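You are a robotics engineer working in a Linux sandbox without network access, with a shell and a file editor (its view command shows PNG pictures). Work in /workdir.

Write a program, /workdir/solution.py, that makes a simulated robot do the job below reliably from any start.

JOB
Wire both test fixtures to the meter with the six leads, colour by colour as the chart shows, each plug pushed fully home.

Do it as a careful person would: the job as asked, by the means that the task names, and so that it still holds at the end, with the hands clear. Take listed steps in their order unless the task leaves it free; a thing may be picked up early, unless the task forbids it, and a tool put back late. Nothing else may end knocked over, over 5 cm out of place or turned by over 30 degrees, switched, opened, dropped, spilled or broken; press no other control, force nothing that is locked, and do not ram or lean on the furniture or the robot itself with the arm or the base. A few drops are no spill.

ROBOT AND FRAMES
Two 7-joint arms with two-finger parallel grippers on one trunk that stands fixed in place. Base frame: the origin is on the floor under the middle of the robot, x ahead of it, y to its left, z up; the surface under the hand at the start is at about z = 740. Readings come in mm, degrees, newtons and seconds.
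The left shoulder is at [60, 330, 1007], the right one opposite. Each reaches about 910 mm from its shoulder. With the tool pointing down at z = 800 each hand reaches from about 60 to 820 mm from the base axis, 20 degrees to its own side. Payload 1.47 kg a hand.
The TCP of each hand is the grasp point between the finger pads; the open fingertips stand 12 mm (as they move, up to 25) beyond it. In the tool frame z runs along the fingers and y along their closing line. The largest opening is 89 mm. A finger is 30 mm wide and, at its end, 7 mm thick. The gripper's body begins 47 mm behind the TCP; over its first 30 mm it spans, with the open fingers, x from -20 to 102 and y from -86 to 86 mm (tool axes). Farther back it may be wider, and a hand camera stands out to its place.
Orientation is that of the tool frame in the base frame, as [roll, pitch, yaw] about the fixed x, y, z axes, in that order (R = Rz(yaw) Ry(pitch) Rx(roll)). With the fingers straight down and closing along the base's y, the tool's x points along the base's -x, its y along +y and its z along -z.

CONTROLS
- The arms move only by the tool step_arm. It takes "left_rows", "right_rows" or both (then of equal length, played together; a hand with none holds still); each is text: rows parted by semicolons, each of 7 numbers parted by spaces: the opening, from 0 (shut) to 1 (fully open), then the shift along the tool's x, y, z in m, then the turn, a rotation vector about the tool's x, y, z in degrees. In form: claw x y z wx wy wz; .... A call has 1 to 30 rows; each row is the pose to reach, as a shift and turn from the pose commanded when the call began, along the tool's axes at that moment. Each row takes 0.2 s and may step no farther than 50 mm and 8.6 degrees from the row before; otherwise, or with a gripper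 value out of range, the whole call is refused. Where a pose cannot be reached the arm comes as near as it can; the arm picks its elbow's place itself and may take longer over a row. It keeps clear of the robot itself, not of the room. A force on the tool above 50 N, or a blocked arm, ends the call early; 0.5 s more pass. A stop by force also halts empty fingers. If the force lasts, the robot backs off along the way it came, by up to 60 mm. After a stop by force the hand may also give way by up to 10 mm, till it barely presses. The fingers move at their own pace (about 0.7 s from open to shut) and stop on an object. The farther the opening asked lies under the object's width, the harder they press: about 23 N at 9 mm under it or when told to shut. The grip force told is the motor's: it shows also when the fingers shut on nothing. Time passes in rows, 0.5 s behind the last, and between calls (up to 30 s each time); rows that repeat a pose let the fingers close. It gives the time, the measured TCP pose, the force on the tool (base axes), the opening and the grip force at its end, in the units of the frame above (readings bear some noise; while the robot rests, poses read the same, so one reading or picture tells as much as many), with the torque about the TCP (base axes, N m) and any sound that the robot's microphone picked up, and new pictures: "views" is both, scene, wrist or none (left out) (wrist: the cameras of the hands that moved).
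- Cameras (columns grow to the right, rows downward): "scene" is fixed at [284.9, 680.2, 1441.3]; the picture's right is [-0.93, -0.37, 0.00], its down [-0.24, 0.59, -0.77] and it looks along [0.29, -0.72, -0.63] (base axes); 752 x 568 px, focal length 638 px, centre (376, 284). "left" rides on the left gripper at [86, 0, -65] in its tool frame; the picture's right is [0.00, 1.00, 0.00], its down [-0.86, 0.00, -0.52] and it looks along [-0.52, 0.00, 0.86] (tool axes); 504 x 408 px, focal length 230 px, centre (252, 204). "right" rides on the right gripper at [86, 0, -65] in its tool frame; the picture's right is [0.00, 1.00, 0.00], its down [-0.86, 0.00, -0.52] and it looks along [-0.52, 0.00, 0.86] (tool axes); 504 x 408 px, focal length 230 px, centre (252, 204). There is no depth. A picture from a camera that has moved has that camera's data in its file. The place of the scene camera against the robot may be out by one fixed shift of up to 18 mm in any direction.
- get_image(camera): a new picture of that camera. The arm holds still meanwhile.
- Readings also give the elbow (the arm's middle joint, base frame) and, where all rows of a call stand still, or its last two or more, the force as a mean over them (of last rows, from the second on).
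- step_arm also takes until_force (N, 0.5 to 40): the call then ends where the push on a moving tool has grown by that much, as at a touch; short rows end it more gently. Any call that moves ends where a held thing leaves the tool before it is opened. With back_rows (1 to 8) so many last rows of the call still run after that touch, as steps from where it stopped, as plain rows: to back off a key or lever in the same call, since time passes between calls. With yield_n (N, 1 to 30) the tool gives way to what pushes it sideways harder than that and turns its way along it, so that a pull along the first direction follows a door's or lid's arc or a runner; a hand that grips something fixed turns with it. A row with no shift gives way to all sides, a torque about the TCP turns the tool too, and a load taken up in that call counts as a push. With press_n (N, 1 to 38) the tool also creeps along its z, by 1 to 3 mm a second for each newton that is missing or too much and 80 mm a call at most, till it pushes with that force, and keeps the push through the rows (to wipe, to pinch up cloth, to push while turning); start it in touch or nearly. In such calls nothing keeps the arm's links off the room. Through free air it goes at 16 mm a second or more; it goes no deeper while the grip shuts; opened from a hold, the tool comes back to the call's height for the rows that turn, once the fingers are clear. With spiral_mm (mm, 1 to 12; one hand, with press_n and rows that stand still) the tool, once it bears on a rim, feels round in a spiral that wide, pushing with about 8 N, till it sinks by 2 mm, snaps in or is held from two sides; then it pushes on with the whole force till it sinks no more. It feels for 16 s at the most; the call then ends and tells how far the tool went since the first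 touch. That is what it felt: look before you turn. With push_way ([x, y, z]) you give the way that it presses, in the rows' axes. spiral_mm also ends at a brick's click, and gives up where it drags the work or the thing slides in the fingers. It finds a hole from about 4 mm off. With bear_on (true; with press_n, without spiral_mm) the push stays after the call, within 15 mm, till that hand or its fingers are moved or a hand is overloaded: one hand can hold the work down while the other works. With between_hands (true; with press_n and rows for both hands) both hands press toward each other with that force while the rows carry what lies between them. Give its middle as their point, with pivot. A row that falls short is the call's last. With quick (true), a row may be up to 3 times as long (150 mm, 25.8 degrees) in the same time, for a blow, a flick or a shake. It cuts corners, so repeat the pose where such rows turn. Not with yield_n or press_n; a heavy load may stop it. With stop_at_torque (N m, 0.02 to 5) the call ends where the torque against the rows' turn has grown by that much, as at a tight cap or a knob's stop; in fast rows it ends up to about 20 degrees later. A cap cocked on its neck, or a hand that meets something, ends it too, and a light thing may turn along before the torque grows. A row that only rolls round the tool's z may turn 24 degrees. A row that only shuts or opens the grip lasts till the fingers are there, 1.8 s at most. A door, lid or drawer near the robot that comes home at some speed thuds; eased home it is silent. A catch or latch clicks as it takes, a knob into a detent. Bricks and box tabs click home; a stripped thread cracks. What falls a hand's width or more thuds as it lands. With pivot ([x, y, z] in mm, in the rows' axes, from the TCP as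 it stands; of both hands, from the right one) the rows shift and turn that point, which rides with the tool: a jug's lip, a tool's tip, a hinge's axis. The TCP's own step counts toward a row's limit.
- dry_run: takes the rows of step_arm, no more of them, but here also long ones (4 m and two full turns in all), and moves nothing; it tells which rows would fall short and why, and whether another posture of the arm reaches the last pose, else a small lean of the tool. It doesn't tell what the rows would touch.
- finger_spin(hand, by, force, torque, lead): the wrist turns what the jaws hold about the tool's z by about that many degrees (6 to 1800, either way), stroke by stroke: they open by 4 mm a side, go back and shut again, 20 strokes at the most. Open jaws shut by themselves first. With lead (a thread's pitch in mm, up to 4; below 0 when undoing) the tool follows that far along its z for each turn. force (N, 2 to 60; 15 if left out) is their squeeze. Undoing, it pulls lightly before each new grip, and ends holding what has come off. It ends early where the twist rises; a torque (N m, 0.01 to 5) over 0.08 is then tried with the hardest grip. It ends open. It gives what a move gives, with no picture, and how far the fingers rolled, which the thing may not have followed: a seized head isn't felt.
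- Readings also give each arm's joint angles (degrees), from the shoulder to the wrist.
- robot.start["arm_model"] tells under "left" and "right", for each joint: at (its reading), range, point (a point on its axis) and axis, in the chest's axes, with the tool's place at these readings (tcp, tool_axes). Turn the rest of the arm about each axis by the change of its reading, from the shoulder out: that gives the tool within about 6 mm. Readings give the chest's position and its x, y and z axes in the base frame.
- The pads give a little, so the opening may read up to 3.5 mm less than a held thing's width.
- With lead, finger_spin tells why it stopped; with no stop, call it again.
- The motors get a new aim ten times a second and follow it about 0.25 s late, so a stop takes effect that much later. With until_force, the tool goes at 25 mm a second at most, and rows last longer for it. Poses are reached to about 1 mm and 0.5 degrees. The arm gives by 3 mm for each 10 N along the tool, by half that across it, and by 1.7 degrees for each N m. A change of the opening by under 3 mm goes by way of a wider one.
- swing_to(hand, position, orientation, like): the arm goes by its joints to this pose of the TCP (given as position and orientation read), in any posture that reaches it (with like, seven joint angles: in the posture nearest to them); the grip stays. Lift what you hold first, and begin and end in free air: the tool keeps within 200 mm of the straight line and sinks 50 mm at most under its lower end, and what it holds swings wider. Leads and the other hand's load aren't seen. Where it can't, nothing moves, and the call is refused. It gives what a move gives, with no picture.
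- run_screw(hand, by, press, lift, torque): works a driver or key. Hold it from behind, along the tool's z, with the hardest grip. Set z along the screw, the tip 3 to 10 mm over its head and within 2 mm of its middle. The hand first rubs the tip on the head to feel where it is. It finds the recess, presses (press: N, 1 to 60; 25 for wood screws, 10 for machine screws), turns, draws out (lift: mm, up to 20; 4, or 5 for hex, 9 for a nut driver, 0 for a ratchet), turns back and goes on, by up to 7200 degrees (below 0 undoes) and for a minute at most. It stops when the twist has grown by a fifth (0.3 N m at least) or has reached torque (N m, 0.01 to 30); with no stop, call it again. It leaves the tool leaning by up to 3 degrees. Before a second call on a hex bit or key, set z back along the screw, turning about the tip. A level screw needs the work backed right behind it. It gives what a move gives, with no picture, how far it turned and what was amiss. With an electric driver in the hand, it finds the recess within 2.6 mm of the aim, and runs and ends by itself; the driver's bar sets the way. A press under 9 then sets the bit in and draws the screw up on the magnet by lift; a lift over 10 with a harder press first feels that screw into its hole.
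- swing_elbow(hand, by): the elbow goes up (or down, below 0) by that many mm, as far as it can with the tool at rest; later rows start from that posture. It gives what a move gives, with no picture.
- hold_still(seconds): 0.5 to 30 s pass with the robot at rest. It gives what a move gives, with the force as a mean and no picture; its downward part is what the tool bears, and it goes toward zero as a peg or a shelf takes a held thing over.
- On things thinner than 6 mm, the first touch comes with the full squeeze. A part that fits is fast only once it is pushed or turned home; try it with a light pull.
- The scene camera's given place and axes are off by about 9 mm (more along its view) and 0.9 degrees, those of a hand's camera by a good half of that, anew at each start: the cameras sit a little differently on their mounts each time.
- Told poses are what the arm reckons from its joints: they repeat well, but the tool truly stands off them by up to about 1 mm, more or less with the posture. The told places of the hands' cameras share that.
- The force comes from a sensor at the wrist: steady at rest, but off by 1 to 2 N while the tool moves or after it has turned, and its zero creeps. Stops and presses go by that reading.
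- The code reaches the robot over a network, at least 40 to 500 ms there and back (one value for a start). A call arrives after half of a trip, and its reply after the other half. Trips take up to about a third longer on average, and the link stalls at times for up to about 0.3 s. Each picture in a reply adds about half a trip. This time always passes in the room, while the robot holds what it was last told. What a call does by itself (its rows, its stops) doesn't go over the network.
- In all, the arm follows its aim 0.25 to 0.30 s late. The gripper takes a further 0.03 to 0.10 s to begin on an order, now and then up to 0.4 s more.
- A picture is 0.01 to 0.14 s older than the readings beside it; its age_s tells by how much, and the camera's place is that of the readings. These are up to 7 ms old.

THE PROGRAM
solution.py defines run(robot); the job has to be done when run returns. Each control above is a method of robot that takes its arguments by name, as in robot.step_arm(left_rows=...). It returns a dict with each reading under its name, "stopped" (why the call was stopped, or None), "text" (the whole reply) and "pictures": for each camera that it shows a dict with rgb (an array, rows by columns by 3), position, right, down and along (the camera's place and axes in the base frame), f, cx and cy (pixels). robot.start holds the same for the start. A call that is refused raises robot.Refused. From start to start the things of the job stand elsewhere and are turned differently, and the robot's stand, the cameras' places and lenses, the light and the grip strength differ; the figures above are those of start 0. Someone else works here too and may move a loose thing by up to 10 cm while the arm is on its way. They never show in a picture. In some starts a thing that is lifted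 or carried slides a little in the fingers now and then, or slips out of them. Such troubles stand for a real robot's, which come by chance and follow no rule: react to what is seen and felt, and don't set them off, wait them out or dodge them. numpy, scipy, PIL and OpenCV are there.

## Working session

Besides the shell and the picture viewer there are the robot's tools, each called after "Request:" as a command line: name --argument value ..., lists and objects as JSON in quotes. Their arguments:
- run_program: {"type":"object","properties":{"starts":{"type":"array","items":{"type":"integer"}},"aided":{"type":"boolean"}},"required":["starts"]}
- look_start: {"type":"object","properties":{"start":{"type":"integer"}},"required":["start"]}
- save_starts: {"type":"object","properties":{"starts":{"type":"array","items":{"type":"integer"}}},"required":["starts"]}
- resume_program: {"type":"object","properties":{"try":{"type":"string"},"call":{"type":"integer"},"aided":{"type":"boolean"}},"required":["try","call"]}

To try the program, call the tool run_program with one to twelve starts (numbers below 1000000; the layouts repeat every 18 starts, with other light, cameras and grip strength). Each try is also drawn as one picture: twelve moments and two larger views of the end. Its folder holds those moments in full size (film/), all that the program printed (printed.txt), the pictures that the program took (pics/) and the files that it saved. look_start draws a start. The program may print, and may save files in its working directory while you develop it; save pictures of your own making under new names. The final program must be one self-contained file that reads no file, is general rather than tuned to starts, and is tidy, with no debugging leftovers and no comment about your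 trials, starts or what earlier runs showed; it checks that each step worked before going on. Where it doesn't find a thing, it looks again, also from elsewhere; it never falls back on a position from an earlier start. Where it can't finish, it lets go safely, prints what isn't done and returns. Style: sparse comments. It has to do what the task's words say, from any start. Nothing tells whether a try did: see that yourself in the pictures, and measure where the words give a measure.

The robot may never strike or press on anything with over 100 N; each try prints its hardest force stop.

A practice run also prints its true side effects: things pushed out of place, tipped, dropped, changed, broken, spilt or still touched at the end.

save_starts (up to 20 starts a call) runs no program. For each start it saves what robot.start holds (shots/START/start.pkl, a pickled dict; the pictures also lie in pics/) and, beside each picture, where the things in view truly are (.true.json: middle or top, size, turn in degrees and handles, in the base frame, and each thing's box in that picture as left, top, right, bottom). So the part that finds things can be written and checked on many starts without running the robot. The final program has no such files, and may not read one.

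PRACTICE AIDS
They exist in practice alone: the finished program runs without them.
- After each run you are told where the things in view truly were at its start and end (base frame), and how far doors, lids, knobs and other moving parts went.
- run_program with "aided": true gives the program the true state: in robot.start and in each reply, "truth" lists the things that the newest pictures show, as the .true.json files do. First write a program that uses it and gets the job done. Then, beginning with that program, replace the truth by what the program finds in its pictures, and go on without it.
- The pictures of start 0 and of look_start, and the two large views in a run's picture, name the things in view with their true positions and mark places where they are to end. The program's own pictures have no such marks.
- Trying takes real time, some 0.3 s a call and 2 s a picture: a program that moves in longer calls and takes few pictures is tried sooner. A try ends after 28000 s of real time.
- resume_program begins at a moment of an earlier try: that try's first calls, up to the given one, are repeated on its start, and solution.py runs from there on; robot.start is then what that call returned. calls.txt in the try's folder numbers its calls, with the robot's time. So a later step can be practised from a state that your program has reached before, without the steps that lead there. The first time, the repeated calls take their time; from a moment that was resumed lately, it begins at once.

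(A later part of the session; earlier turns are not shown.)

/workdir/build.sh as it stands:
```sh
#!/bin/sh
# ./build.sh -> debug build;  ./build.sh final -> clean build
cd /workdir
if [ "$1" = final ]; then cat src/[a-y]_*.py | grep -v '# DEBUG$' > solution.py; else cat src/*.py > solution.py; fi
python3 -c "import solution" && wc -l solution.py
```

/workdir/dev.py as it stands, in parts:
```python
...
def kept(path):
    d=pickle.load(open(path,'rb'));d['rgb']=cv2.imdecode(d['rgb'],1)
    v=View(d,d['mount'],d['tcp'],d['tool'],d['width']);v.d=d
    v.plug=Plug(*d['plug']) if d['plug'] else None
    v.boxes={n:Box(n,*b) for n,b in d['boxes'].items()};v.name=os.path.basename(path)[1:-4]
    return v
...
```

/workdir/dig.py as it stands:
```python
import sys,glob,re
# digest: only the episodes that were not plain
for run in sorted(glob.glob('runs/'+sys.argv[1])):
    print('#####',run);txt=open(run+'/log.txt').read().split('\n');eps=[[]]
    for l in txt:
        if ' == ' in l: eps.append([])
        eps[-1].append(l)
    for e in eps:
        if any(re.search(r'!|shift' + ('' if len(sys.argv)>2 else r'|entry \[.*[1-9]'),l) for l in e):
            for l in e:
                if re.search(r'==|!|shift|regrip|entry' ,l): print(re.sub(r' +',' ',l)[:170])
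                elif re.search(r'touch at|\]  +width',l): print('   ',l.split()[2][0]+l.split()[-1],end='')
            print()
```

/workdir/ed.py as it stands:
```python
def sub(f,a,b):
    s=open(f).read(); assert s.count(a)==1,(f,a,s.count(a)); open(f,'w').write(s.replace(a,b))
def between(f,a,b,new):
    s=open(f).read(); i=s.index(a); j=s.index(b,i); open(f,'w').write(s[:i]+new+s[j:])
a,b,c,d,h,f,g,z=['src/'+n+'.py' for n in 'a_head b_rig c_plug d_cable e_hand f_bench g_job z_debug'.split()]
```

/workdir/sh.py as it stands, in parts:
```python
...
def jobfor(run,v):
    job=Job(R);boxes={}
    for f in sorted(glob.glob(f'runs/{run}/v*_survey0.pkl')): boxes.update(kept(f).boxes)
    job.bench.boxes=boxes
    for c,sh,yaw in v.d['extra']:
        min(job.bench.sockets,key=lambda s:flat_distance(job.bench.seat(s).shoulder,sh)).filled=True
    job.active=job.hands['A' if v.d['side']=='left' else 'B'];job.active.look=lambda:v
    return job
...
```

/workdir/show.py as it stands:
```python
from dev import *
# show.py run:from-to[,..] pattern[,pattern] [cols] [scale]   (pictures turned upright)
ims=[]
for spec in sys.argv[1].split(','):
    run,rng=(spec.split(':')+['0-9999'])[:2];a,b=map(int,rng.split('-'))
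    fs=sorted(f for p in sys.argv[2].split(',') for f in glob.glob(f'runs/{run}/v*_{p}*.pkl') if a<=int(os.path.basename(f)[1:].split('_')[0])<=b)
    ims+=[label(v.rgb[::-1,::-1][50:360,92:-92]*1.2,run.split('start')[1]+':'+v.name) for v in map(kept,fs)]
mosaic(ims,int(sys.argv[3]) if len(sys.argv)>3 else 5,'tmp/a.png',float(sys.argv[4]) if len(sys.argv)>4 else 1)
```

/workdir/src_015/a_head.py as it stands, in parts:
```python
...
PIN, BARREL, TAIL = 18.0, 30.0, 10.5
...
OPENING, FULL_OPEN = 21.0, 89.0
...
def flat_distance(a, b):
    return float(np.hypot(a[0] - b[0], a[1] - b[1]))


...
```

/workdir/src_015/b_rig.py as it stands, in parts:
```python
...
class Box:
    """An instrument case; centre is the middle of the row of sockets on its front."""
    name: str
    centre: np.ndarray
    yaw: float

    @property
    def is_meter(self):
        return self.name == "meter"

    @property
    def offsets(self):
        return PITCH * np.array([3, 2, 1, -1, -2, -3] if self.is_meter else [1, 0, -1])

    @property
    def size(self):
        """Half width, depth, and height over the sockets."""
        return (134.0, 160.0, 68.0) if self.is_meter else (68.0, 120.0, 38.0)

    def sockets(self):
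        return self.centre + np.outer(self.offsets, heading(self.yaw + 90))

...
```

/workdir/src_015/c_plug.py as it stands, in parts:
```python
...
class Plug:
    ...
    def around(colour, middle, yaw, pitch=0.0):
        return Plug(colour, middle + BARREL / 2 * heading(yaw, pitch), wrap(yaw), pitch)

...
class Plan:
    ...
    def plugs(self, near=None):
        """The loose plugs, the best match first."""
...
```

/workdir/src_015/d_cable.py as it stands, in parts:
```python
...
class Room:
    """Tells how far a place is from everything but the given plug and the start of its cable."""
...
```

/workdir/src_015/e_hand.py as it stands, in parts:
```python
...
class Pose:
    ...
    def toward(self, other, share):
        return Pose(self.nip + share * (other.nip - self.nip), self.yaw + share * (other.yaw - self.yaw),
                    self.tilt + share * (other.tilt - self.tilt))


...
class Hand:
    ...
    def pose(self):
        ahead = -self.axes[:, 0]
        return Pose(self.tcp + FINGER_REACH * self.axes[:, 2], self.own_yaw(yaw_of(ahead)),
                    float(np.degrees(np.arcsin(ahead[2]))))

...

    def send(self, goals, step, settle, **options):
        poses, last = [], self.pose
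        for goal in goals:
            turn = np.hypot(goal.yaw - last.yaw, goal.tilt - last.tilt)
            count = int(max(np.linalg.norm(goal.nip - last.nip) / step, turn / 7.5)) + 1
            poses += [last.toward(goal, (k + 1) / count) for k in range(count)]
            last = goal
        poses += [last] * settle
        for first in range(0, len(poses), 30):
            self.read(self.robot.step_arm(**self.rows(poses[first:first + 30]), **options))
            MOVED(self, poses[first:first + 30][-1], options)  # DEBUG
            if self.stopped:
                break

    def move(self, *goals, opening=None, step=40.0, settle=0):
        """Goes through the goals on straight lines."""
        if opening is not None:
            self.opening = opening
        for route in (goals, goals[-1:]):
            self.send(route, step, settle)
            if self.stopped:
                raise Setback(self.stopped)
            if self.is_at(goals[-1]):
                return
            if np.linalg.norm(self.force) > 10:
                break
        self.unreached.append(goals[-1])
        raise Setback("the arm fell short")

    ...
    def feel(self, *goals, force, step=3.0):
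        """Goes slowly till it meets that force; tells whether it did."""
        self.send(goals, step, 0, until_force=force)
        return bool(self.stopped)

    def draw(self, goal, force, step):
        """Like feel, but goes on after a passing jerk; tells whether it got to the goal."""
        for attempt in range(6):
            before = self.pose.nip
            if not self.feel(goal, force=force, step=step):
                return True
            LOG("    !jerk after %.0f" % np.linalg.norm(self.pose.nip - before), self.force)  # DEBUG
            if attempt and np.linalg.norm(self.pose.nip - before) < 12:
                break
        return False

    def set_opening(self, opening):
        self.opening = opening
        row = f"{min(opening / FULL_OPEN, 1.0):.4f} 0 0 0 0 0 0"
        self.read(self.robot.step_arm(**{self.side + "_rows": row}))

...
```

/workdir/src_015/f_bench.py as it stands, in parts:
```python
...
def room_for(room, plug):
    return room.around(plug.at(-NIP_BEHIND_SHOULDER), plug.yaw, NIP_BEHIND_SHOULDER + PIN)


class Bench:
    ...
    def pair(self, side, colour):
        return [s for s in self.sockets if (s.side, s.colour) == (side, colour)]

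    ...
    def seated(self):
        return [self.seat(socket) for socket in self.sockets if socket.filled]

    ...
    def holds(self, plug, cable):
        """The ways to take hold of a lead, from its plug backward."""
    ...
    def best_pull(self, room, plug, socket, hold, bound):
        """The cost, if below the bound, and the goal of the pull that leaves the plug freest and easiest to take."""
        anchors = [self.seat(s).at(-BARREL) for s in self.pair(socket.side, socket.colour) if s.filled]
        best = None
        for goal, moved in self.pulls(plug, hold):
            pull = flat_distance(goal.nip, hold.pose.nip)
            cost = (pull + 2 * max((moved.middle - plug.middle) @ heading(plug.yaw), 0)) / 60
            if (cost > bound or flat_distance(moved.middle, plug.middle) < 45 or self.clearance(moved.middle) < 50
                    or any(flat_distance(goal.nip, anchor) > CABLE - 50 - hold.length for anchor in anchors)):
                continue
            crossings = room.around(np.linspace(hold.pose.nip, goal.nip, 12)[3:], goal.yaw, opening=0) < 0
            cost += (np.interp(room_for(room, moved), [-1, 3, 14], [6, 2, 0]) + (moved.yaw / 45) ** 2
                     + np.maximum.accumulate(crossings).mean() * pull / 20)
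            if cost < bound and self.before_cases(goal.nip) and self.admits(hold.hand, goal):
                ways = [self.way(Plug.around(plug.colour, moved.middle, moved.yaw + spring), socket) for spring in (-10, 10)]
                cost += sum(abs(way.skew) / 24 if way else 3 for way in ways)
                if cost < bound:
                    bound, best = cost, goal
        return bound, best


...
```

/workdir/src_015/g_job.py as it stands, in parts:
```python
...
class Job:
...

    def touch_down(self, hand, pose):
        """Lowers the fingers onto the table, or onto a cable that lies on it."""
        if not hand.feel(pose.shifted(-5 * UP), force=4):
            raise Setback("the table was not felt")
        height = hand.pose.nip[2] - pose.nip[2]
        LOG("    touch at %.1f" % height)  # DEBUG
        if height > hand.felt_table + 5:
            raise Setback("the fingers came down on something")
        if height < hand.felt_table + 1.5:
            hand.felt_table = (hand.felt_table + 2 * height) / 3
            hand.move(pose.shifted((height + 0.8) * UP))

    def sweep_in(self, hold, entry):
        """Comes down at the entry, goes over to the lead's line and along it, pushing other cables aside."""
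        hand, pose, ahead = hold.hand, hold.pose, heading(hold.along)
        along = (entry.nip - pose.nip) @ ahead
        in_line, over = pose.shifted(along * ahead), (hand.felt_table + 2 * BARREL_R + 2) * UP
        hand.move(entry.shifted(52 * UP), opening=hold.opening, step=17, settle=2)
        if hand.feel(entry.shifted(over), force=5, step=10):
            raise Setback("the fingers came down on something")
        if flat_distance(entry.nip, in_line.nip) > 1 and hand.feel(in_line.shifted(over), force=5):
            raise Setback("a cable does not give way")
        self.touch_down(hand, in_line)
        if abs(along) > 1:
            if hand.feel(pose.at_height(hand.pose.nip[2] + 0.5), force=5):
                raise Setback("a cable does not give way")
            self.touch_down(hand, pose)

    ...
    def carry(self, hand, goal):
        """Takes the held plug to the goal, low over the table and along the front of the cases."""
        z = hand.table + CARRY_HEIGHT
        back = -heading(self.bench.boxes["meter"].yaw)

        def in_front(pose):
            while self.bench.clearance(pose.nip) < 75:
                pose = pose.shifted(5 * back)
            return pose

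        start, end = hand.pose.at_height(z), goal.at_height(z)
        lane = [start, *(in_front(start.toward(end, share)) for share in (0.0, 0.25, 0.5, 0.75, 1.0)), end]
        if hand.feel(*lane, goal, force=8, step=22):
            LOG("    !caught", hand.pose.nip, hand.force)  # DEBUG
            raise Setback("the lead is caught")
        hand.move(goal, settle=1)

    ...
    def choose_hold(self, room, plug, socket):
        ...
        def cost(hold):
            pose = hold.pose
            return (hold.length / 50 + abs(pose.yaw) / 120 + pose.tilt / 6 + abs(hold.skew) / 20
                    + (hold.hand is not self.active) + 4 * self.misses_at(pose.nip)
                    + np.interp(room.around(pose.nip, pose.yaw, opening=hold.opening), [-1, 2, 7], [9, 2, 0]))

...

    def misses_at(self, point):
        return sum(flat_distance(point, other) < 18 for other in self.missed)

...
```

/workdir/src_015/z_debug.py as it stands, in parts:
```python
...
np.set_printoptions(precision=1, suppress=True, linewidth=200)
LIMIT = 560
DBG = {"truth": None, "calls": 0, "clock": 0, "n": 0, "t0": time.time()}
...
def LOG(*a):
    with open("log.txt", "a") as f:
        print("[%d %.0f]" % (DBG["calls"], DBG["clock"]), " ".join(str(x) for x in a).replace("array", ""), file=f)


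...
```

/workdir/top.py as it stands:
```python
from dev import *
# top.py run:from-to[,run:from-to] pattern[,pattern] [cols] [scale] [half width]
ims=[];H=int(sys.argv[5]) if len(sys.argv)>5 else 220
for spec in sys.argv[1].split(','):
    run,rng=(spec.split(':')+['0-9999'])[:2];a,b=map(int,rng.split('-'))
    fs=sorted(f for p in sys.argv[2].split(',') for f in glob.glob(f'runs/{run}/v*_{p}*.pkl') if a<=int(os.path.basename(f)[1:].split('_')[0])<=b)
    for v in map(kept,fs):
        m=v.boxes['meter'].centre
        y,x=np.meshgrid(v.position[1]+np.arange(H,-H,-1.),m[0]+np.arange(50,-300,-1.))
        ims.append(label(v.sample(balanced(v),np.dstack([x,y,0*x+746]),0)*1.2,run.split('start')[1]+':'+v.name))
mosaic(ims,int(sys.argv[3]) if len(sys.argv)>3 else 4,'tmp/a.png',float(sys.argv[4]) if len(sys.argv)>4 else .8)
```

```bash
cd /workdir && cat > t14.py <<'E'
from sh import *
for spec in sys.argv[1].split(','):
    run,call,col=spec.split(':')
    v=kept(glob.glob(f'runs/{run}/v{int(call):03d}_over.pkl')[0]);job=jobfor(run,v)
    side='A' if v.d['side']=='left' else 'B'
    plan=job.bench.plan(job.active,380)
    for p in plan.plugs():
        if p.score<.6 or p.colour[0]!=col: continue
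        ss=[s for s in job.bench.pair(side,p.colour) if not s.filled]
        if not ss: continue
        room=Room(plan,p,job.bench.seated(),230)
        print(spec,p.middle,p.yaw,room_for(room,p))
        hs=list(job.bench.holds(p,room.cable))
        seen=set()
        for h in sorted(hs,key=lambda h:-room.around(h.pose.nip,h.pose.yaw,opening=h.opening)):
            if h.length//15 in seen: continue
            seen.add(h.length//15)
            r=room.around(h.pose.nip,h.pose.yaw,opening=h.opening)
            if len(seen)>7: break
            eff,goal=job.bench.best_pull(room,p,ss[0],h,99)
            print('   len %.0f skew %d yaw %.0f tilt %d %s room %.1f effort %.1f'%(h.length,h.skew,h.pose.yaw,h.pose.tilt,h.hand.side,r,eff),goal and goal.nip-h.pose.nip)
E
python3 dig.py '015_start3[35]' x | cut -c1-150 | head -120
```

```text
##### runs/015_start33
[52 91] == yellow plug at fixture B1 [530.2 -59.8 745.9] 30.0
[52 91] shift: right hold 45 behind, skew 0 tilt 1 room -1.0, by [-36.2 15.3 0. ] yaw 24 turn 14
    t8.6[56 103] !SETBACK the fingers came down on something

[84 158] == yellow plug at fixture B1 [533.5 -58.8 745.9] 35.0
[84 158] shift: right hold 105 behind, skew 0 tilt 1 room 7.8, by [-131.6 -47.9 0. ] yaw 22 turn 0
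    t1.7    w2.0
[146 288] == red plug at meter B [ 558. -116. 745.9] -15.0
[146 288] shift: right hold 50 behind, skew 0 tilt 1 room -1.0, by [-33.9 -20. 0. ] yaw -6 turn -14
    t6.6    w0.0[151 299] !SETBACK the fingers shut on nothing

[180 353] == red plug at meter B [ 555. -117.8 745.9] -5.0
[180 353] shift: right hold 65 behind, skew 0 tilt 1 room -1.0, by [-35.7 -17.5 0. ] yaw 5 turn -12
    t1.6    w2.7
[199 387] == red plug at meter B [ 534. -129. 745.9] 0.0
[201 392] right tilt 14 skew -12 room 3.0 entry [0. 0.]
    t1.1    w12.9[213 417] !probe [ 8.5 -0.5 0.4] [-0.8 -0.1 0.1] tilt 14 [-0.2 0.1 0. ]
[218 424] !push again [-23.8 0.1 -1.3] [-0.5 -0.1 0.1] snap

##### runs/015_start35
[70 115] == yellow plug at meter B [ 597.2 -164.8 746.9] 25.0
[72 121] right tilt 6 skew 0 room 32.5 entry [0. 0.]
    t0.8    w12.8[84 142] !probe [ 1.6 0.5 -0.2] [-1.1 0. 0.8] tilt 6 [-1. 0.1 0. ]

[131 219] == black plug at meter B [ 625.5 -405.8 746.9] -35.0
[131 219] shift: right hold 45 behind, skew 0 tilt 1 room -1.0, by [-24. -29. 0.] yaw -36 turn -15
    t6.4[135 229] !SETBACK the fingers came down on something

[145 248] == black plug at meter B [ 625. -405. 746.9] -35.0
[145 248] shift: right hold 80 behind, skew 0 tilt 1 room -1.0, by [-170. 0. 0.] yaw -27 turn 0
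    t3.4    w0.0[150 259] !SETBACK the fingers shut on nothing

[160 277] == black plug at meter B [ 626.8 -404.8 746.9] -35.0
[160 277] shift: right hold 100 behind, skew 0 tilt 1 room -1.0, by [-152.6 -26.9 0. ] yaw -26 turn 0
    t4.0    w2.0[168 290] !jerk after 10 [ 2.8 -1.3 1. ]
[169 292] !jerk after 6 [ 3.3 -1.9 1. ]

[180 310] == black plug at meter B [ 628.2 -405.8 746.9] -40.0
[180 310] shift: right hold 45 behind, skew 0 tilt 1 room -1.0, by [-23.4 -29.9 0. ] yaw -38 turn -14
    t7.2[184 321] !SETBACK the fingers came down on something

[193 338] == black plug at meter B [ 628.2 -405.5 746.9] -40.0
[193 338] shift: right hold 65 behind, skew 0 tilt 1 room -1.0, by [-20. -26.2 0. ] yaw -34 turn -14
    t6.4[197 348] !SETBACK the fingers came down on something

[206 365] == black plug at meter B [ 627.5 -405. 746.9] -40.0
[206 365] shift: right hold 65 behind, skew 0 tilt 1 room -1.0, by [-20. -26.2 0. ] yaw -32 turn -14
    t6.6[210 375] !SETBACK the fingers came down on something

[219 392] == black plug at meter B [ 627.5 -405. 746.9] -40.0
[219 392] shift: right hold 120 behind, skew 0 tilt 1 room -1.0, by [-69.3 -40. 0. ] yaw -18 turn 0
    t3.8    w4.4[227 410] !jerk after 4 [3.1 0. 1.1]
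[228 411] !jerk after 2 [4. 0.1 1.3]

[239 430] == black plug at meter B [ 628. -405.5 746.9] -40.0
[239 430] shift: right hold 140 behind, skew 0 tilt 1 room -1.0, by [-47. -17.1 0. ] yaw -4 turn 0
    t6.6[243 440] !SETBACK the fingers came down on something

[252 456] == black plug at meter B [ 628.5 -405.8 746.9] -40.0
[252 456] shift: right hold 185 behind, skew 0 tilt 1 room 8.7, by [ 58.1 -159.7 0. ] yaw -145 turn 0
    t0.7    w2.4
[399 733] == black plug at meter B [ 652.8 -401.8 746.9] 10.0
[399 733] shift: right hold 160 behind, skew 0 tilt 1 room 10.1, by [-38.3 32.1 0. ] yaw -2 turn 0
    t0.8    w2.4
[418 766] == black plug at meter B [ 619. -397.8 746.9] -25.0
[420 770] right tilt 14 skew 0 room -1.0 entry [-27. -36.]
    t0.8    t0.8    w12.8[437 807] !probe [ 9.9 0.2 -0.4] [-4.6 0. 1.6] tilt 14 [-1.3 -0.1 0. ]
[442 813] !push again [-34.3 0. -2.3] [-2. -1.4 2.1] snap
```

```bash
cd /workdir && python3 t14.py 015_start35:131:b,015_start33:52:y,015_start33:146:r,015_start26:284:r,015_start26:284:b,015_start26:284:y; python3 dig.py '015_start2[69]' x | cut -c1-150 | head -120;python3 top.py 015_start35:45-131,015_start35:399-418 over 4 0.9 260
```

```text
015_start35:131:b [603.  -89.5 746.3] 30.0 5.1036644
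   len 150 skew 0 yaw 26 tilt 1 left room 58.1 effort 99.0 None
   len 145 skew 0 yaw 27 tilt 1 left room 57.2 effort 99.0 None
   len 165 skew 0 yaw 22 tilt 1 left room 50.8 effort 99.0 None
   len 130 skew 0 yaw 30 tilt 1 left room 50.6 effort 1.9 [-11.3 -64.    0. ]
   len 115 skew 0 yaw 35 tilt 1 left room 41.7 effort 1.6 [-25.  -43.3   0. ]
   len 180 skew 0 yaw 4 tilt 1 left room 40.2 effort 99.0 None
   len 100 skew 0 yaw 37 tilt 1 left room 37.8 effort 1.5 [-38.3 -32.1   0. ]
015_start35:131:b [ 625.5 -405.8  746.3] -35.0 -1.0
   len 195 skew 0 yaw -127 tilt 1 right room 25.5 effort 99.0 None
   len 190 skew 0 yaw -135 tilt 1 right room 21.3 effort 99.0 None
   len 210 skew 0 yaw -102 tilt 1 right room 15.6 effort 99.0 None
   len 225 skew 0 yaw -74 tilt 1 right room 7.7 effort 99.0 None
   len 175 skew 0 yaw 25 tilt 1 right room 2.5 effort 15.0 [ 62.5 108.3   0. ]
   len 5 skew 24 yaw -11 tilt 6 right room -1.0 effort 3.6 [-44.8 -79.8   0. ]
   len 45 skew 0 yaw -36 tilt 1 right room -1.0 effort 4.2 [-23.9 -29.1   0. ]
015_start35:131:b [571.2 -34.5 746.3] 30.0 35.19015
   len 0 skew 0 yaw 30 tilt 1 left room 35.2 effort 2.9 [46.9 17.2  0. ]
   len 205 skew 0 yaw 82 tilt 1 left room 23.2 effort 99.0 None
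   len 210 skew 0 yaw 89 tilt 1 left room 19.8 effort 99.0 None
   len 225 skew 0 yaw 107 tilt 1 left room 10.0 effort 99.0 None
   len 190 skew 0 yaw 70 tilt 1 left room 7.4 effort 99.0 None
   len 45 skew 0 yaw 23 tilt 1 left room -0.9 effort 4.4 [43.8 -9.7  0. ]
   len 60 skew 0 yaw 16 tilt 1 left room -1.0 effort 9.0 [  5.4 -43.4   0. ]
015_start33:52:y [530.2 -59.8 746.3] 30.0 -1.0
   len 205 skew 0 yaw -74 tilt 1 left room 17.3 effort 99.0 None
   len 210 skew 0 yaw -84 tilt 1 left room 15.3 effort 99.0 None
   len 225 skew 0 yaw 68 tilt 1 left room 7.6 effort 99.0 None
   len 190 skew 0 yaw -44 tilt 1 left room 1.0 effort 99.0 None
   len 95 skew 0 yaw 23 tilt 1 left room -0.3 effort 3.9 [-140.    0.    0.]
   len 45 skew 0 yaw 24 tilt 1 left room -1.0 effort 3.6 [-36.2  15.3   0. ]
   len 60 skew 0 yaw 25 tilt 1 left room -1.0 effort 3.4 [-34.3  12.1   0. ]
015_start33:52:y [472.5 153.  746.3] 0.0 11.8925
   len 0 skew 0 yaw 0 tilt 1 left room 11.9 effort 2.2 [ 25.1 -42.6   0. ]
   len 45 skew 0 yaw -0 tilt 1 left room -1.0 effort 2.4 [47.1 13.7  0. ]
   len 60 skew 0 yaw 5 tilt 1 left room -1.0 effort 2.4 [47.2 12.6  0. ]
   len 75 skew 0 yaw 5 tilt 1 left room -1.0 effort 2.6 [49.4  5.9  0. ]
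   len 90 skew 0 yaw 6 tilt 1 left room -1.0 effort 9.6 [-32.5 -56.3   0. ]
   len 105 skew 0 yaw 5 tilt 1 left room -1.0 effort 11.8 [-13.9 -78.8   0. ]
   len 120 skew 0 yaw 5 tilt 1 left room -1.0 effort 14.1 [   0. -110.    0.]
015_start33:146:r [ 558.  -116.   746.3] -15.0 -1.0
   len 225 skew 0 yaw 110 tilt 1 left room 9.4 effort 12.4 [ 47.5 -82.3   0. ]
   len 220 skew 0 yaw 105 tilt 1 left room 4.9 effort 12.4 [ 47.5 -82.3   0. ]
   len 45 skew 0 yaw -8 tilt 1 left room -1.0 effort 1.1 [-39.8 -15.1   0. ]
   len 60 skew 0 yaw -4 tilt 1 left room -1.0 effort 1.0 [-33.5 -17.7   0. ]
   len 75 skew 0 yaw -2 tilt 1 left room -1.0 effort 2.8 [-32.9 -14.1   0. ]
   len 90 skew 0 yaw 7 tilt 1 left room -1.0 effort 6.8 [ -19.1 -108.3    0. ]
   len 105 skew 0 yaw 13 tilt 1 left room -1.0 effort 8.6 [-70.7 -84.3   0. ]
015_start26:284:r [588.2 151.5 746.3] 80.0 11.275207
   len 115 skew 0 yaw 67 tilt 14 left room -1.0 effort 7.0 [-103.4   37.6    0. ]
   len 120 skew 0 yaw 66 tilt 6 left room -1.0 effort 7.7 [-117.5   42.8    0. ]
   len 135 skew 0 yaw 60 tilt 1 left room -1.0 effort 9.4 [-121.2   70.     0. ]
   len 150 skew 0 yaw 52 tilt 1 left room -1.0 effort 10.9 [-80.   0.   0.]
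   len 165 skew 0 yaw 45 tilt 1 left room -1.0 effort 11.0 [-93.6  16.5   0. ]
   len 180 skew 0 yaw 39 tilt 1 left room -1.0 effort 10.7 [-40.  -69.3   0. ]
   len 195 skew 0 yaw 22 tilt 1 left room -1.0 effort 10.5 [-69.3 -40.    0. ]
015_start26:284:r [541.  194.  746.3] 65.0 -1.0
   len 110 skew 0 yaw 77 tilt 1 left room 41.9 effort 2.2 [-95.3  55.    0. ]
   len 100 skew 0 yaw 73 tilt 1 left room 41.4 effort 2.0 [-89.3  32.5   0. ]
   len 120 skew 0 yaw 77 tilt 1 left room 40.7 effort 2.4 [-95.3  55.    0. ]
   len 85 skew 0 yaw 69 tilt 1 left room 36.2 effort 1.8 [-75.2  27.4   0. ]
   len 70 skew 0 yaw 69 tilt 1 left room 34.9 effort 2.6 [-14.5 -46.5   0. ]
   len 55 skew 0 yaw 69 tilt 1 left room 33.4 effort 2.6 [-13.3 -47.    0. ]
   len 135 skew 0 yaw 67 tilt 1 left room 30.8 effort 2.8 [-117.5   42.8    0. ]
##### runs/015_start26
[89 149] == black plug at meter B [ 529.5 -439. 746.9] -5.0
[91 153] right tilt 6 skew 0 room -1.0 entry [-0. -6.]
    t0.7    w12.9[105 180] !probe [ 1.7 0.6 -0.4] [-0.3 0. -0.1] tilt 6 [-0.6 0.1 0. ]

[114 192] == red plug at meter B [ 544. -249. 746.9] 40.0
[116 196] right tilt 6 skew -12 room -1.0 entry [3. 6.]
    t1.2    t1.3    w12.9[128 210] !SETBACK the plug sits badly in the fingers

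[139 231] == red plug at meter B [ 552.8 -236.2 746.9] 35.0
[139 231] shift: right hold 85 behind, skew 0 tilt 1 room 4.4, by [-50. 0. 0.] yaw -136 turn 0
    t0.6    w3.3
[158 270] == red plug at meter B [ 516.5 -235.5 746.9] 35.0
[160 274] right tilt 6 skew 0 room 19.1 entry [0. 0.]
    t0.7    w12.9[172 293] !probe [ 2.3 -0.3 0.1] [-0.4 0.5 0.3] tilt 6 [-0.6 0.1 0. ]

[284 475] == red plug at meter A [588. 151.2 746.9] 80.0
[284 475] shift: left hold 125 behind, skew 0 tilt 1 room -1.0, by [-131.6 47.9 0. ] yaw 63 turn 0
    t4.2    w3.3[292 489] !jerk after 5 [ 4. -0.3 0.6]
[293 491] !jerk after 2 [ 4.4 -0.7 1. ]

[304 510] == red plug at meter A [592. 127.2 746.9] 85.0
[304 510] shift: left hold 215 behind, skew 0 tilt 1 room -1.0, by [-138.2 164.7 0. ] yaw -32 turn 0
    t3.6    w2.7[312 523] !jerk after 15 [3.6 0.5 1.1]
[313 524] !jerk after 12 [3.3 0. 0.9]
[314 526] !jerk after 8 [ 3.5 -0.4 0.7]

[327 547] == red plug at meter A [599.8 158.2 746.9] 85.0
[327 547] shift: left hold 160 behind, skew 0 tilt 1 room -1.0, by [-160.2 92.5 0. ] yaw 42 turn 0
    t4.6    w3.3[335 562] !jerk after 26 [3.1 0.4 1.2]
[336 563] !jerk after 5 [3.9 0.1 1. ]

[349 584] == red plug at meter A [604. 164.2 746.9] 70.0
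[349 584] shift: left hold 95 behind, skew -24 tilt 1 room -1.0, by [-89.3 -32.5 0. ] yaw 42 turn 0
    t0.2    w2.7
##### runs/015_start29
[70 126] == yellow plug at meter B [ 645.8 -217.2 745.5] 20.0
[72 132] right tilt 6 skew 0 room 15.1 entry [0. 0.]
    t1.8    w13.0[84 154] !probe [-0.6 0.6 -1.3] [-1. 0. -0.1] tilt 6 [-1. -0.2 0. ]

[221 416] == yellow plug at fixture A3 [624.8 42. 746.8] 0.0
[223 420] left tilt 14 skew 0 room 0.2 entry [0. 0.]
    t0.6    w13.0[231 438] !caught [699. 0.2 786. ] [ 0. 0.4 -0.1]
[231 438] !SETBACK the lead is caught
[247 478] !move right [ 380. -400. 1029.2] -30 0 err 3.0 0.4 [0.6 0.1 0. ] None [-114.2, 57.9, 132.2, 126.6, -39.5, 98.0, -121.5]

[250 484] == red plug at meter A [646. 131.2 746.8] 60.0
[252 489] left tilt 18 skew 0 room 27.7 entry [0. 0.]
    t0.7    w13.0[264 517] !probe [ 9.8 0.2 -2.1] [-2.5 -0.6 -4.5] tilt 18 [-0.9 0.1 0. ]

[269 524] == yellow plug at fixture A3 [622. 27. 746.8] 65.0
[269 524] shift: left hold 70 behind, skew 0 tilt 1 room 2.3, by [-30.9 3.7 0. ] yaw 66 turn 15
    t0.6    w2.5
```

View /workdir/tmp/a.png

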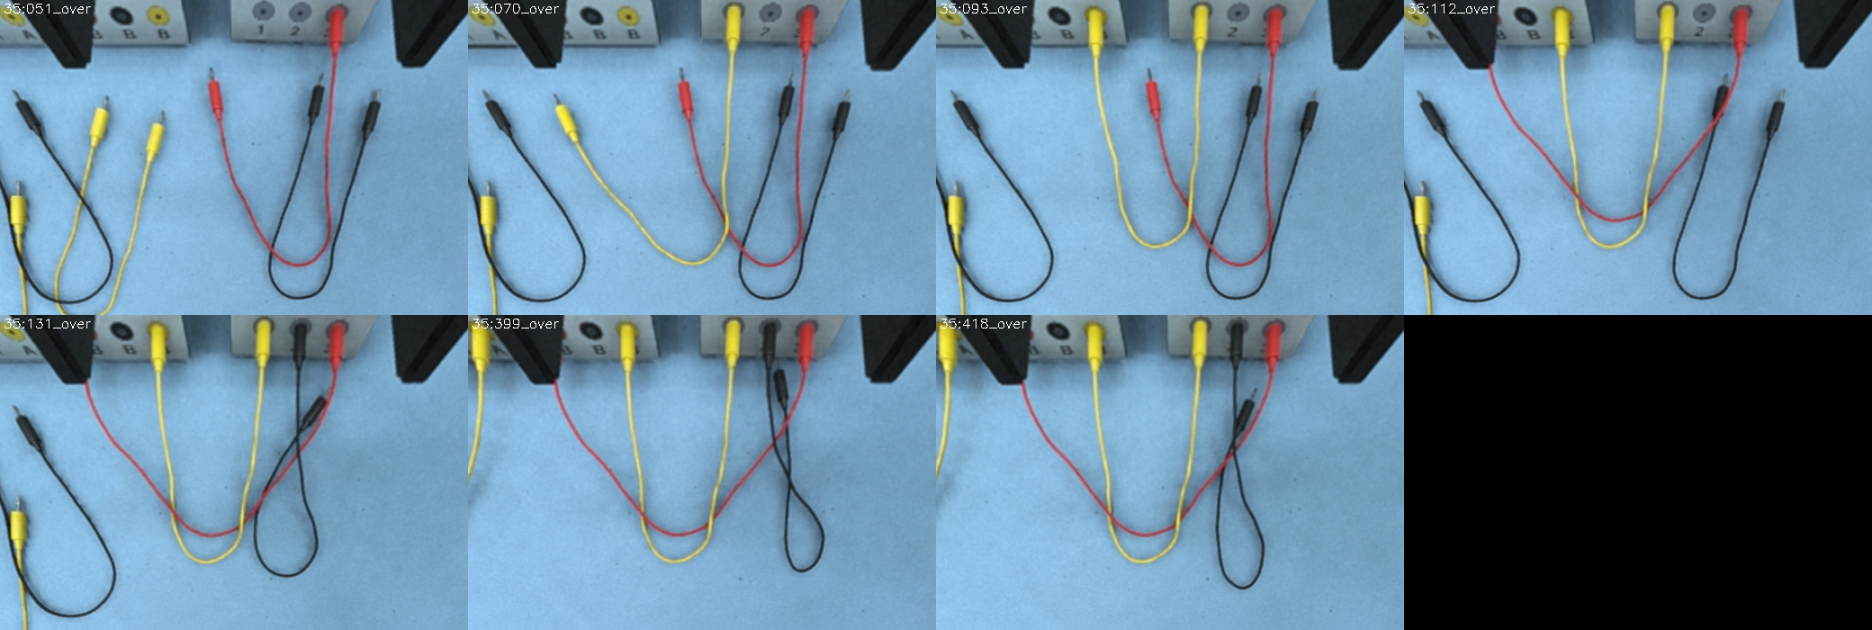

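```bash
cd /workdir && python3 - <<'E'
from ed import *
sub(f,'''    @property
    def opening(self):
        return OPENING + abs(self.skew) / 2
''','''    @property
    def on_cable(self):
        return self.stretch is not None and self.length > BARREL

    @property
    def opening(self):
        return OPENING - 6 * self.on_cable + abs(self.skew) / 2
''')
sub(f,"CABLE - 50 - hold.length","CABLE - 20 - hold.length")
sub(g,'''    def touch_down(self, hand, pose):
        """Lowers the fingers onto the table, or onto a cable that lies on it."""
        if''','''    def touch_down(self, hold, pose):
        """Lowers the fingers onto the table; beside a plug they may also stand on a cable."""
        hand = hold.hand
        if''')
sub(g,"if height > hand.felt_table + 5:","if height > hand.felt_table + (2.2 if hold.on_cable else 5):")
sub(g,"self.touch_down(hand, in_line)","self.touch_down(hold, in_line)")
sub(g,"self.touch_down(hand, pose)","self.touch_down(hold, pose)")
sub(g,"4 * self.misses_at(pose.nip)","5 * self.misses_at(pose.nip, 28)")
sub(g,"[-1, 2, 7], [9, 2, 0]","[-1, 2, 7], [13, 2, 0]")
sub(g,'''    def misses_at(self, point):
        return sum(flat_distance(point, other) < 18 for other in self.missed)''','''    def misses_at(self, point, radius=18):
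        return sum(flat_distance(point, other) < radius for other in self.missed)''')
E
grep -h "touch at" runs/01[45]*/log.txt | awk '{print $NF}' | sort -n | uniq -c | tr '\n' ' '
python3 sh.py 015_start35:131:b,015_start33:52:y,015_start33:146:r,015_start26:284:r,015_start26:327:r
```

```text
      1 -0.4       2 -0.3       3 -0.2       3 -0.1       1 -0.0       2 0.0       4 0.1       4 0.2       2 0.4       6 0.5       8 0.6      16 0.7      16 0.8      14 0.9      16 1.0      14 1.1       7 1.2       5 1.3       5 1.4       3 1.5       8 1.6       7 1.7       4 1.8       2 1.9       1 2.0       2 3.4       1 3.6       2 3.8       1 4.0       1 4.2       1 4.5       1 4.6       2 6.4       3 6.6       1 7.2       1 8.6 015_start35:131:b black [603.  -89.5 746.3] 30.0 right 0.0 0 yaw 30 tilt 1 [-25.2 -42.8   0. ] 0.4s
015_start35:131:b black [ 625.5 -405.8  746.3] -35.0 right 180.0 0 yaw -149 tilt 1 [-16.5 -93.6   0. ] 0.5s
015_start35:131:b black [571.2 -34.5 746.3] 30.0 right 0.0 0 yaw 30 tilt 1 [46.9 17.2  0. ] 0.4s
015_start33:52:y yellow [530.2 -59.8 746.3] 30.0 right 95.0 0 yaw 23 tilt 1 [-140.    0.    0.] 0.5s
015_start33:52:y yellow [472.5 153.  746.3] 0.0 right 0.0 0 yaw 0 tilt 1 [ 25.1 -42.6   0. ] 0.4s
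015_start33:146:r red [ 558.  -116.   746.3] -15.0 right 225.0 0 yaw -70 tilt 1 [   0. -140.    0.] 0.5s
015_start26:284:r red [588.2 151.5 746.3] 80.0 left 125.0 0 yaw 65 tilt 1 [-131.6   47.9    0. ] 1.0s
015_start26:284:r red [541.  194.  746.3] 65.0 left 0.0 0 yaw 65 tilt 1 [ -9.  -49.1   0. ] 0.5s
015_start26:327:r red [600.  159.  746.3] 85.0 left 135.0 0 yaw 53 tilt 1 [-159.7   58.1    0. ] 1.1s
015_start26:327:r red [548.2 205.5 746.3] 65.0 left 5.0 0 yaw 65 tilt 1 [ -9.3 -48.9   0. ] 0.6s
```

View /workdir/tmp/a.png

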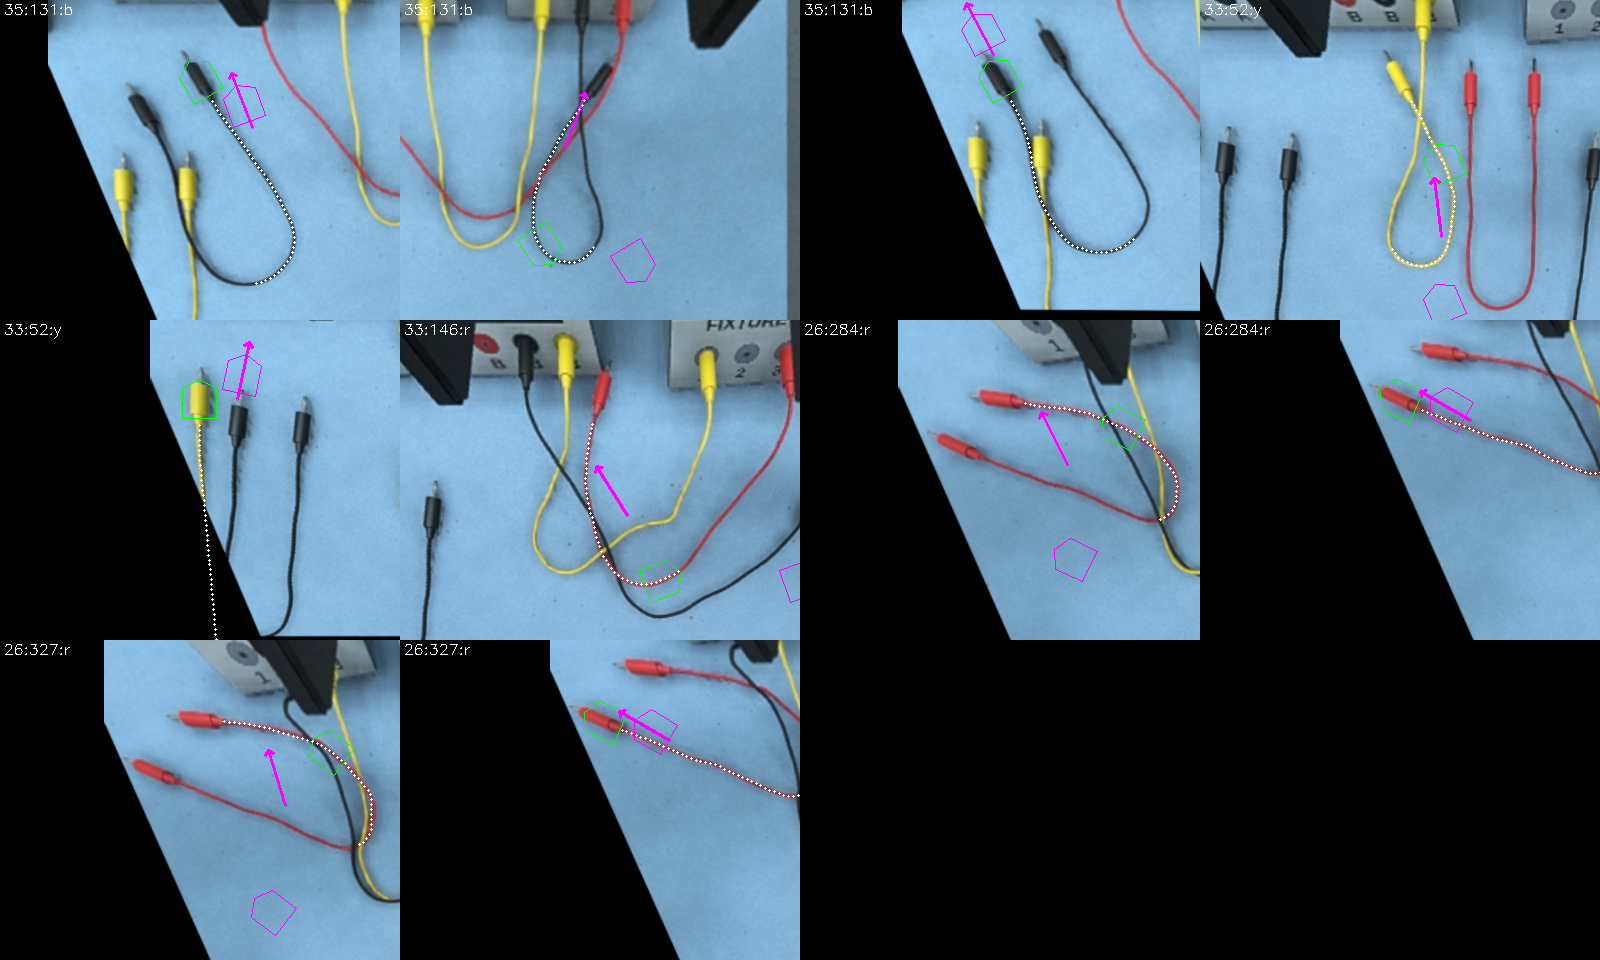

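```bash
cd /workdir && grep -n "^\[2[2-3][0-9] \|^\[2[7-9][0-9] \|^\[30[0-9] " runs/015_start29/log.txt | cut -c1-170; sed -n '228,236p' runs/015_start29/calls.txt | cut -c1-200; grep "^23[0-3] " runs/015_start29/joints.txt; grep fit runs/015_start29/log.txt | cut -c1-200; python3 show.py 015_start29:221-310 fail,grip,near,hover 5 1
```

```text
158:[221 416]   seen r(609,180,40|0.96) r(641,127,35|0.94)
159:[221 416]   seen y(625,42,0|0.97)
160:[221 416]   links [93.]
161:[221 416]   plan y42>A2:0.23 r127>m0:0.49 r180>A0:1.31 r180>m0:1.62
162:[221 416] == yellow plug at fixture A3 [624.8  42.  746.8] 0.0
163:[223 420]     hover [630.   42.1 746.8] yaw 1.6 pitch 0.0 score 1.00 | est-true [ 0.   1.1 -0.2] yaw -0.4 truetilt 90
164:[223 420]     left tilt 14 skew 0 room 0.2 entry [0. 0.]
165:[226 426]     touch at 0.6
166:[228 428]     width 13.0
167:[230 429]     grip [629.5  44.  768.6] yaw 1.4 pitch 0.0 score 0.92 | est-true [-0.5  1.   0.6] yaw -0.6 truetilt 90
168:[231 438]     !caught [699.    0.2 786. ] [ 0.   0.4 -0.1]
169:[231 438]     !SETBACK the lead is caught
203:[273 535]     touch at 0.6
204:[275 537]     width 2.5
205:[284 554]     box A [0.4 0.2 0. ] 0.1
206:[284 554]     check red score 0.01 out None
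207:[284 554]     check black score 0.54 out -1.5000000000000084
208:[284 554]     check yellow score 0.02 out None
209:[285 557]     swing left [-37.0, -31.3, 19.0, 129.4, 9.6, 80.6, -172.3]
210:[286 561]        to [-116.2, 56.4, 133.0, 127.0, -38.0, 96.8, -122.3] None
211:[289 565]     box meter [0.3 0.2 0. ] -0.3
212:[289 565]     check red score 0.45 out -1.4999803962656104
213:[289 565]     check black score 0.59 out -1.4999803962656104
214:[289 565]     check yellow score 0.58 out -0.49999346542190837
215:[293 573]   seen r(580,126,65|0.98)
216:[293 573]   links [93.]
217:[293 573]   seen y(579,34,85|0.98)
218:[293 573]   links [89.]
219:[293 573]   plan y34>A2:0.70 r126>A0:1.45
220:[293 573] == yellow plug at fixture A3 [578.8  34.2 746.8] 85.0
221:[295 578]     hover [579.2  39.9 746.8] yaw 83.4 pitch 0.0 score 1.00 | est-true [ 0.2  0.9 -0.2] yaw 0.4 truetilt 90
222:[295 578]     left tilt 14 skew 0 room 4.6 entry [0. 0.]
223:[298 584]     touch at 0.5
224:[300 586]     width 13.0
225:[302 588]     grip [579.4  39.8 768.8] yaw 83.7 pitch 0.0 score 1.00 | est-true [-0.6  0.8  0.8] yaw 0.7 truetilt 89
226:[305 598]     carried [706.2   5.4 782.5] yaw 24.5 pitch 0.2 score 0.00 | est-true [1.2 0.4 0.5] yaw 0.5 truetilt 90
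227:[305 598]     slide -1.4 1.0 width 13.0
228:[305 598]       hole score 0.92
229:[307 602]     probe [10.2  4.7  0. ] [-3.2  0.7  1. ] tilt 14 [-1.7 -0.6  0. ]
230:[308 604]     push [-14.7  -8.3  -1.8] [-0.5  0.  -0.1] snap
228 427.9 s step_arm
229 429.4 s step_arm
230 429.5 s get_image
231 437.6 s step_arm
232 437.8 s get_image
233 439.3 s step_arm
234 446.9 s step_arm
235 447.9 s step_arm
236 449.4 s step_arm
231 438 l 699 0 786 25 14 | 9 61 41 63 -53 64 -102 | 5
233 439 l 681 -8 786 25 14 | 9 59 41 66 -53 65 -99 | 0
[8 20]   fit [5, 3, 5, 3] [-0.1 -1.4  0.7 -0.1  0.   0.1] [([ 704.7, -193.2,  782.8,    1.4]), ([722.7,  54.7, 782.8,  24.9])] 0.04
[16 30]   fit [5, 3, 5, 3, 5, 1, 4, 1, 1, 3, 1, 3] [ 0.7  0.1  7.1 -0.2  0.1 -0.1] [([ 711.5, -191.7,  782.2,    1.6]), ([728.6,  55.8, 782.2,  25. ])] 0.23
[22 42]   fit [6, 3, 5, 3] [-0.  -0.7  0.2 -0.1  0.2  0.1] [([ 709. , -188.6,  782. ,    1.5]), ([ 712.4, -443.6,  782. ,  -14. ])] 0.07
[30 52]   fit [6, 3, 5, 3, 6, 1, 6, 3, 1, 3, 2, 3] [-3.6 -1.7  2.2 -0.1  0.3  0.3] [([ 709.6, -192.1,  780.9,    1.3]), ([ 712.4, -446.4,  780.9,  -13.9])] 0.23
```

View /workdir/tmp/a.png

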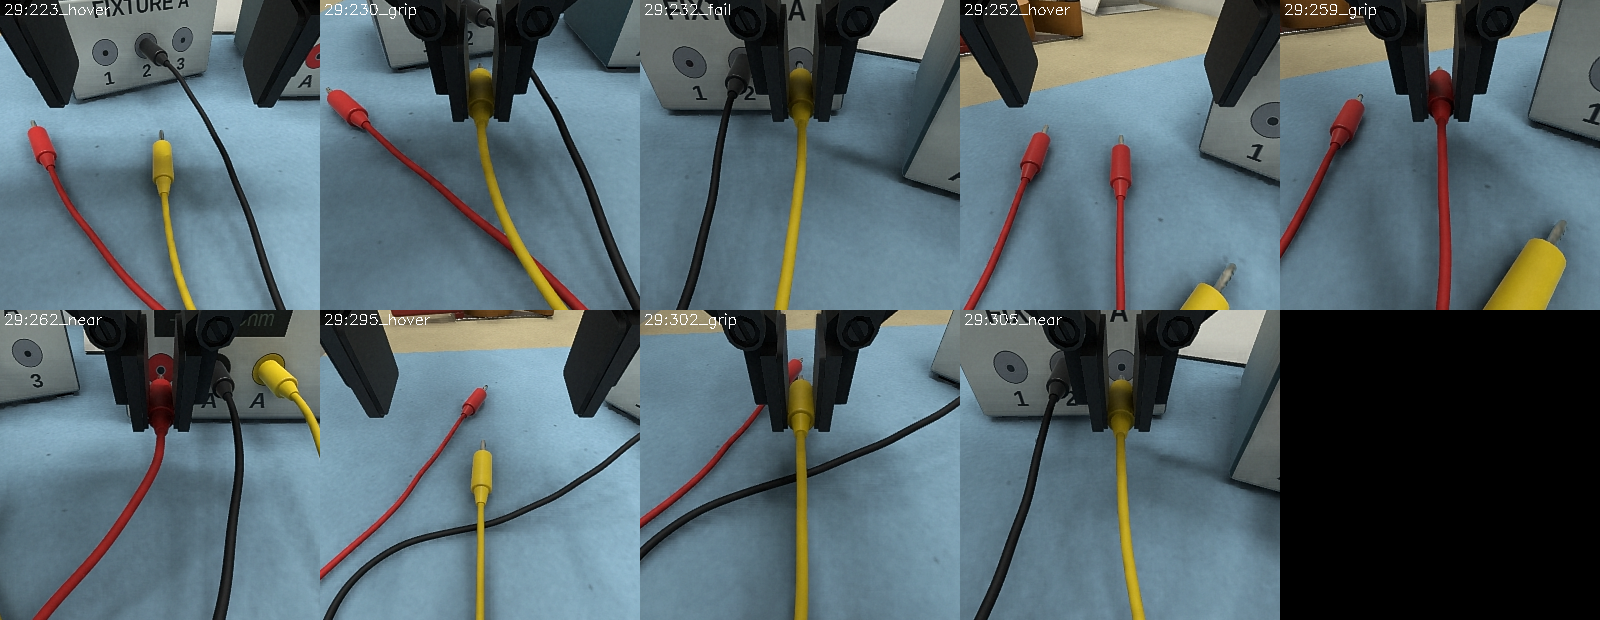

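```bash
cd /workdir && python3 - <<'E'
from ed import *
between(h,"    def send(","        for first in range(0, len(poses), 30):",'''    def route(self, goals, step):
        poses, last = [], self.pose
        for goal in goals:
            turn = np.hypot(goal.yaw - last.yaw, goal.tilt - last.tilt)
            count = int(max(np.linalg.norm(goal.nip - last.nip) / step, turn / 7.5)) + 1
            poses += [last.toward(goal, (k + 1) / count) for k in range(count)]
            last = goal
        return poses

    def send(self, goals, step, settle, **options):
        poses = self.route(goals, step) + [goals[-1]] * settle
''')
sub(h,'''        for route in (goals, goals[-1:]):
            self.send(route, step, settle)''','''        for remaining in (goals, goals[-1:]):
            self.send(remaining, step, settle)''')
between(h,"    def draw(","    def set_opening",'''    def draw(self, *goals, force, step):
        """Like feel, but goes on after a passing jerk; tells whether it got to the end."""
        poses = self.route(goals, step)
        for attempt in range(6):
            before = self.pose.nip
            if not self.feel(*poses, force=force, step=step):
                return True
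            LOG("    !jerk after %.0f" % np.linalg.norm(self.pose.nip - before), self.force)  # DEBUG
            if attempt and np.linalg.norm(self.pose.nip - before) < 12:
                break
            poses = poses[np.argmin([np.linalg.norm(pose.nip - self.pose.nip) for pose in poses]):]
        return False

''')
sub(g,"if hand.feel(*lane, goal, force=8, step=22):","if not hand.draw(*lane, goal, force=8, step=22):")
sub(z,"LIMIT = 560","LIMIT = 900")
E
./build.sh; cp -r src src_016
```

```text
1651 solution.py
```

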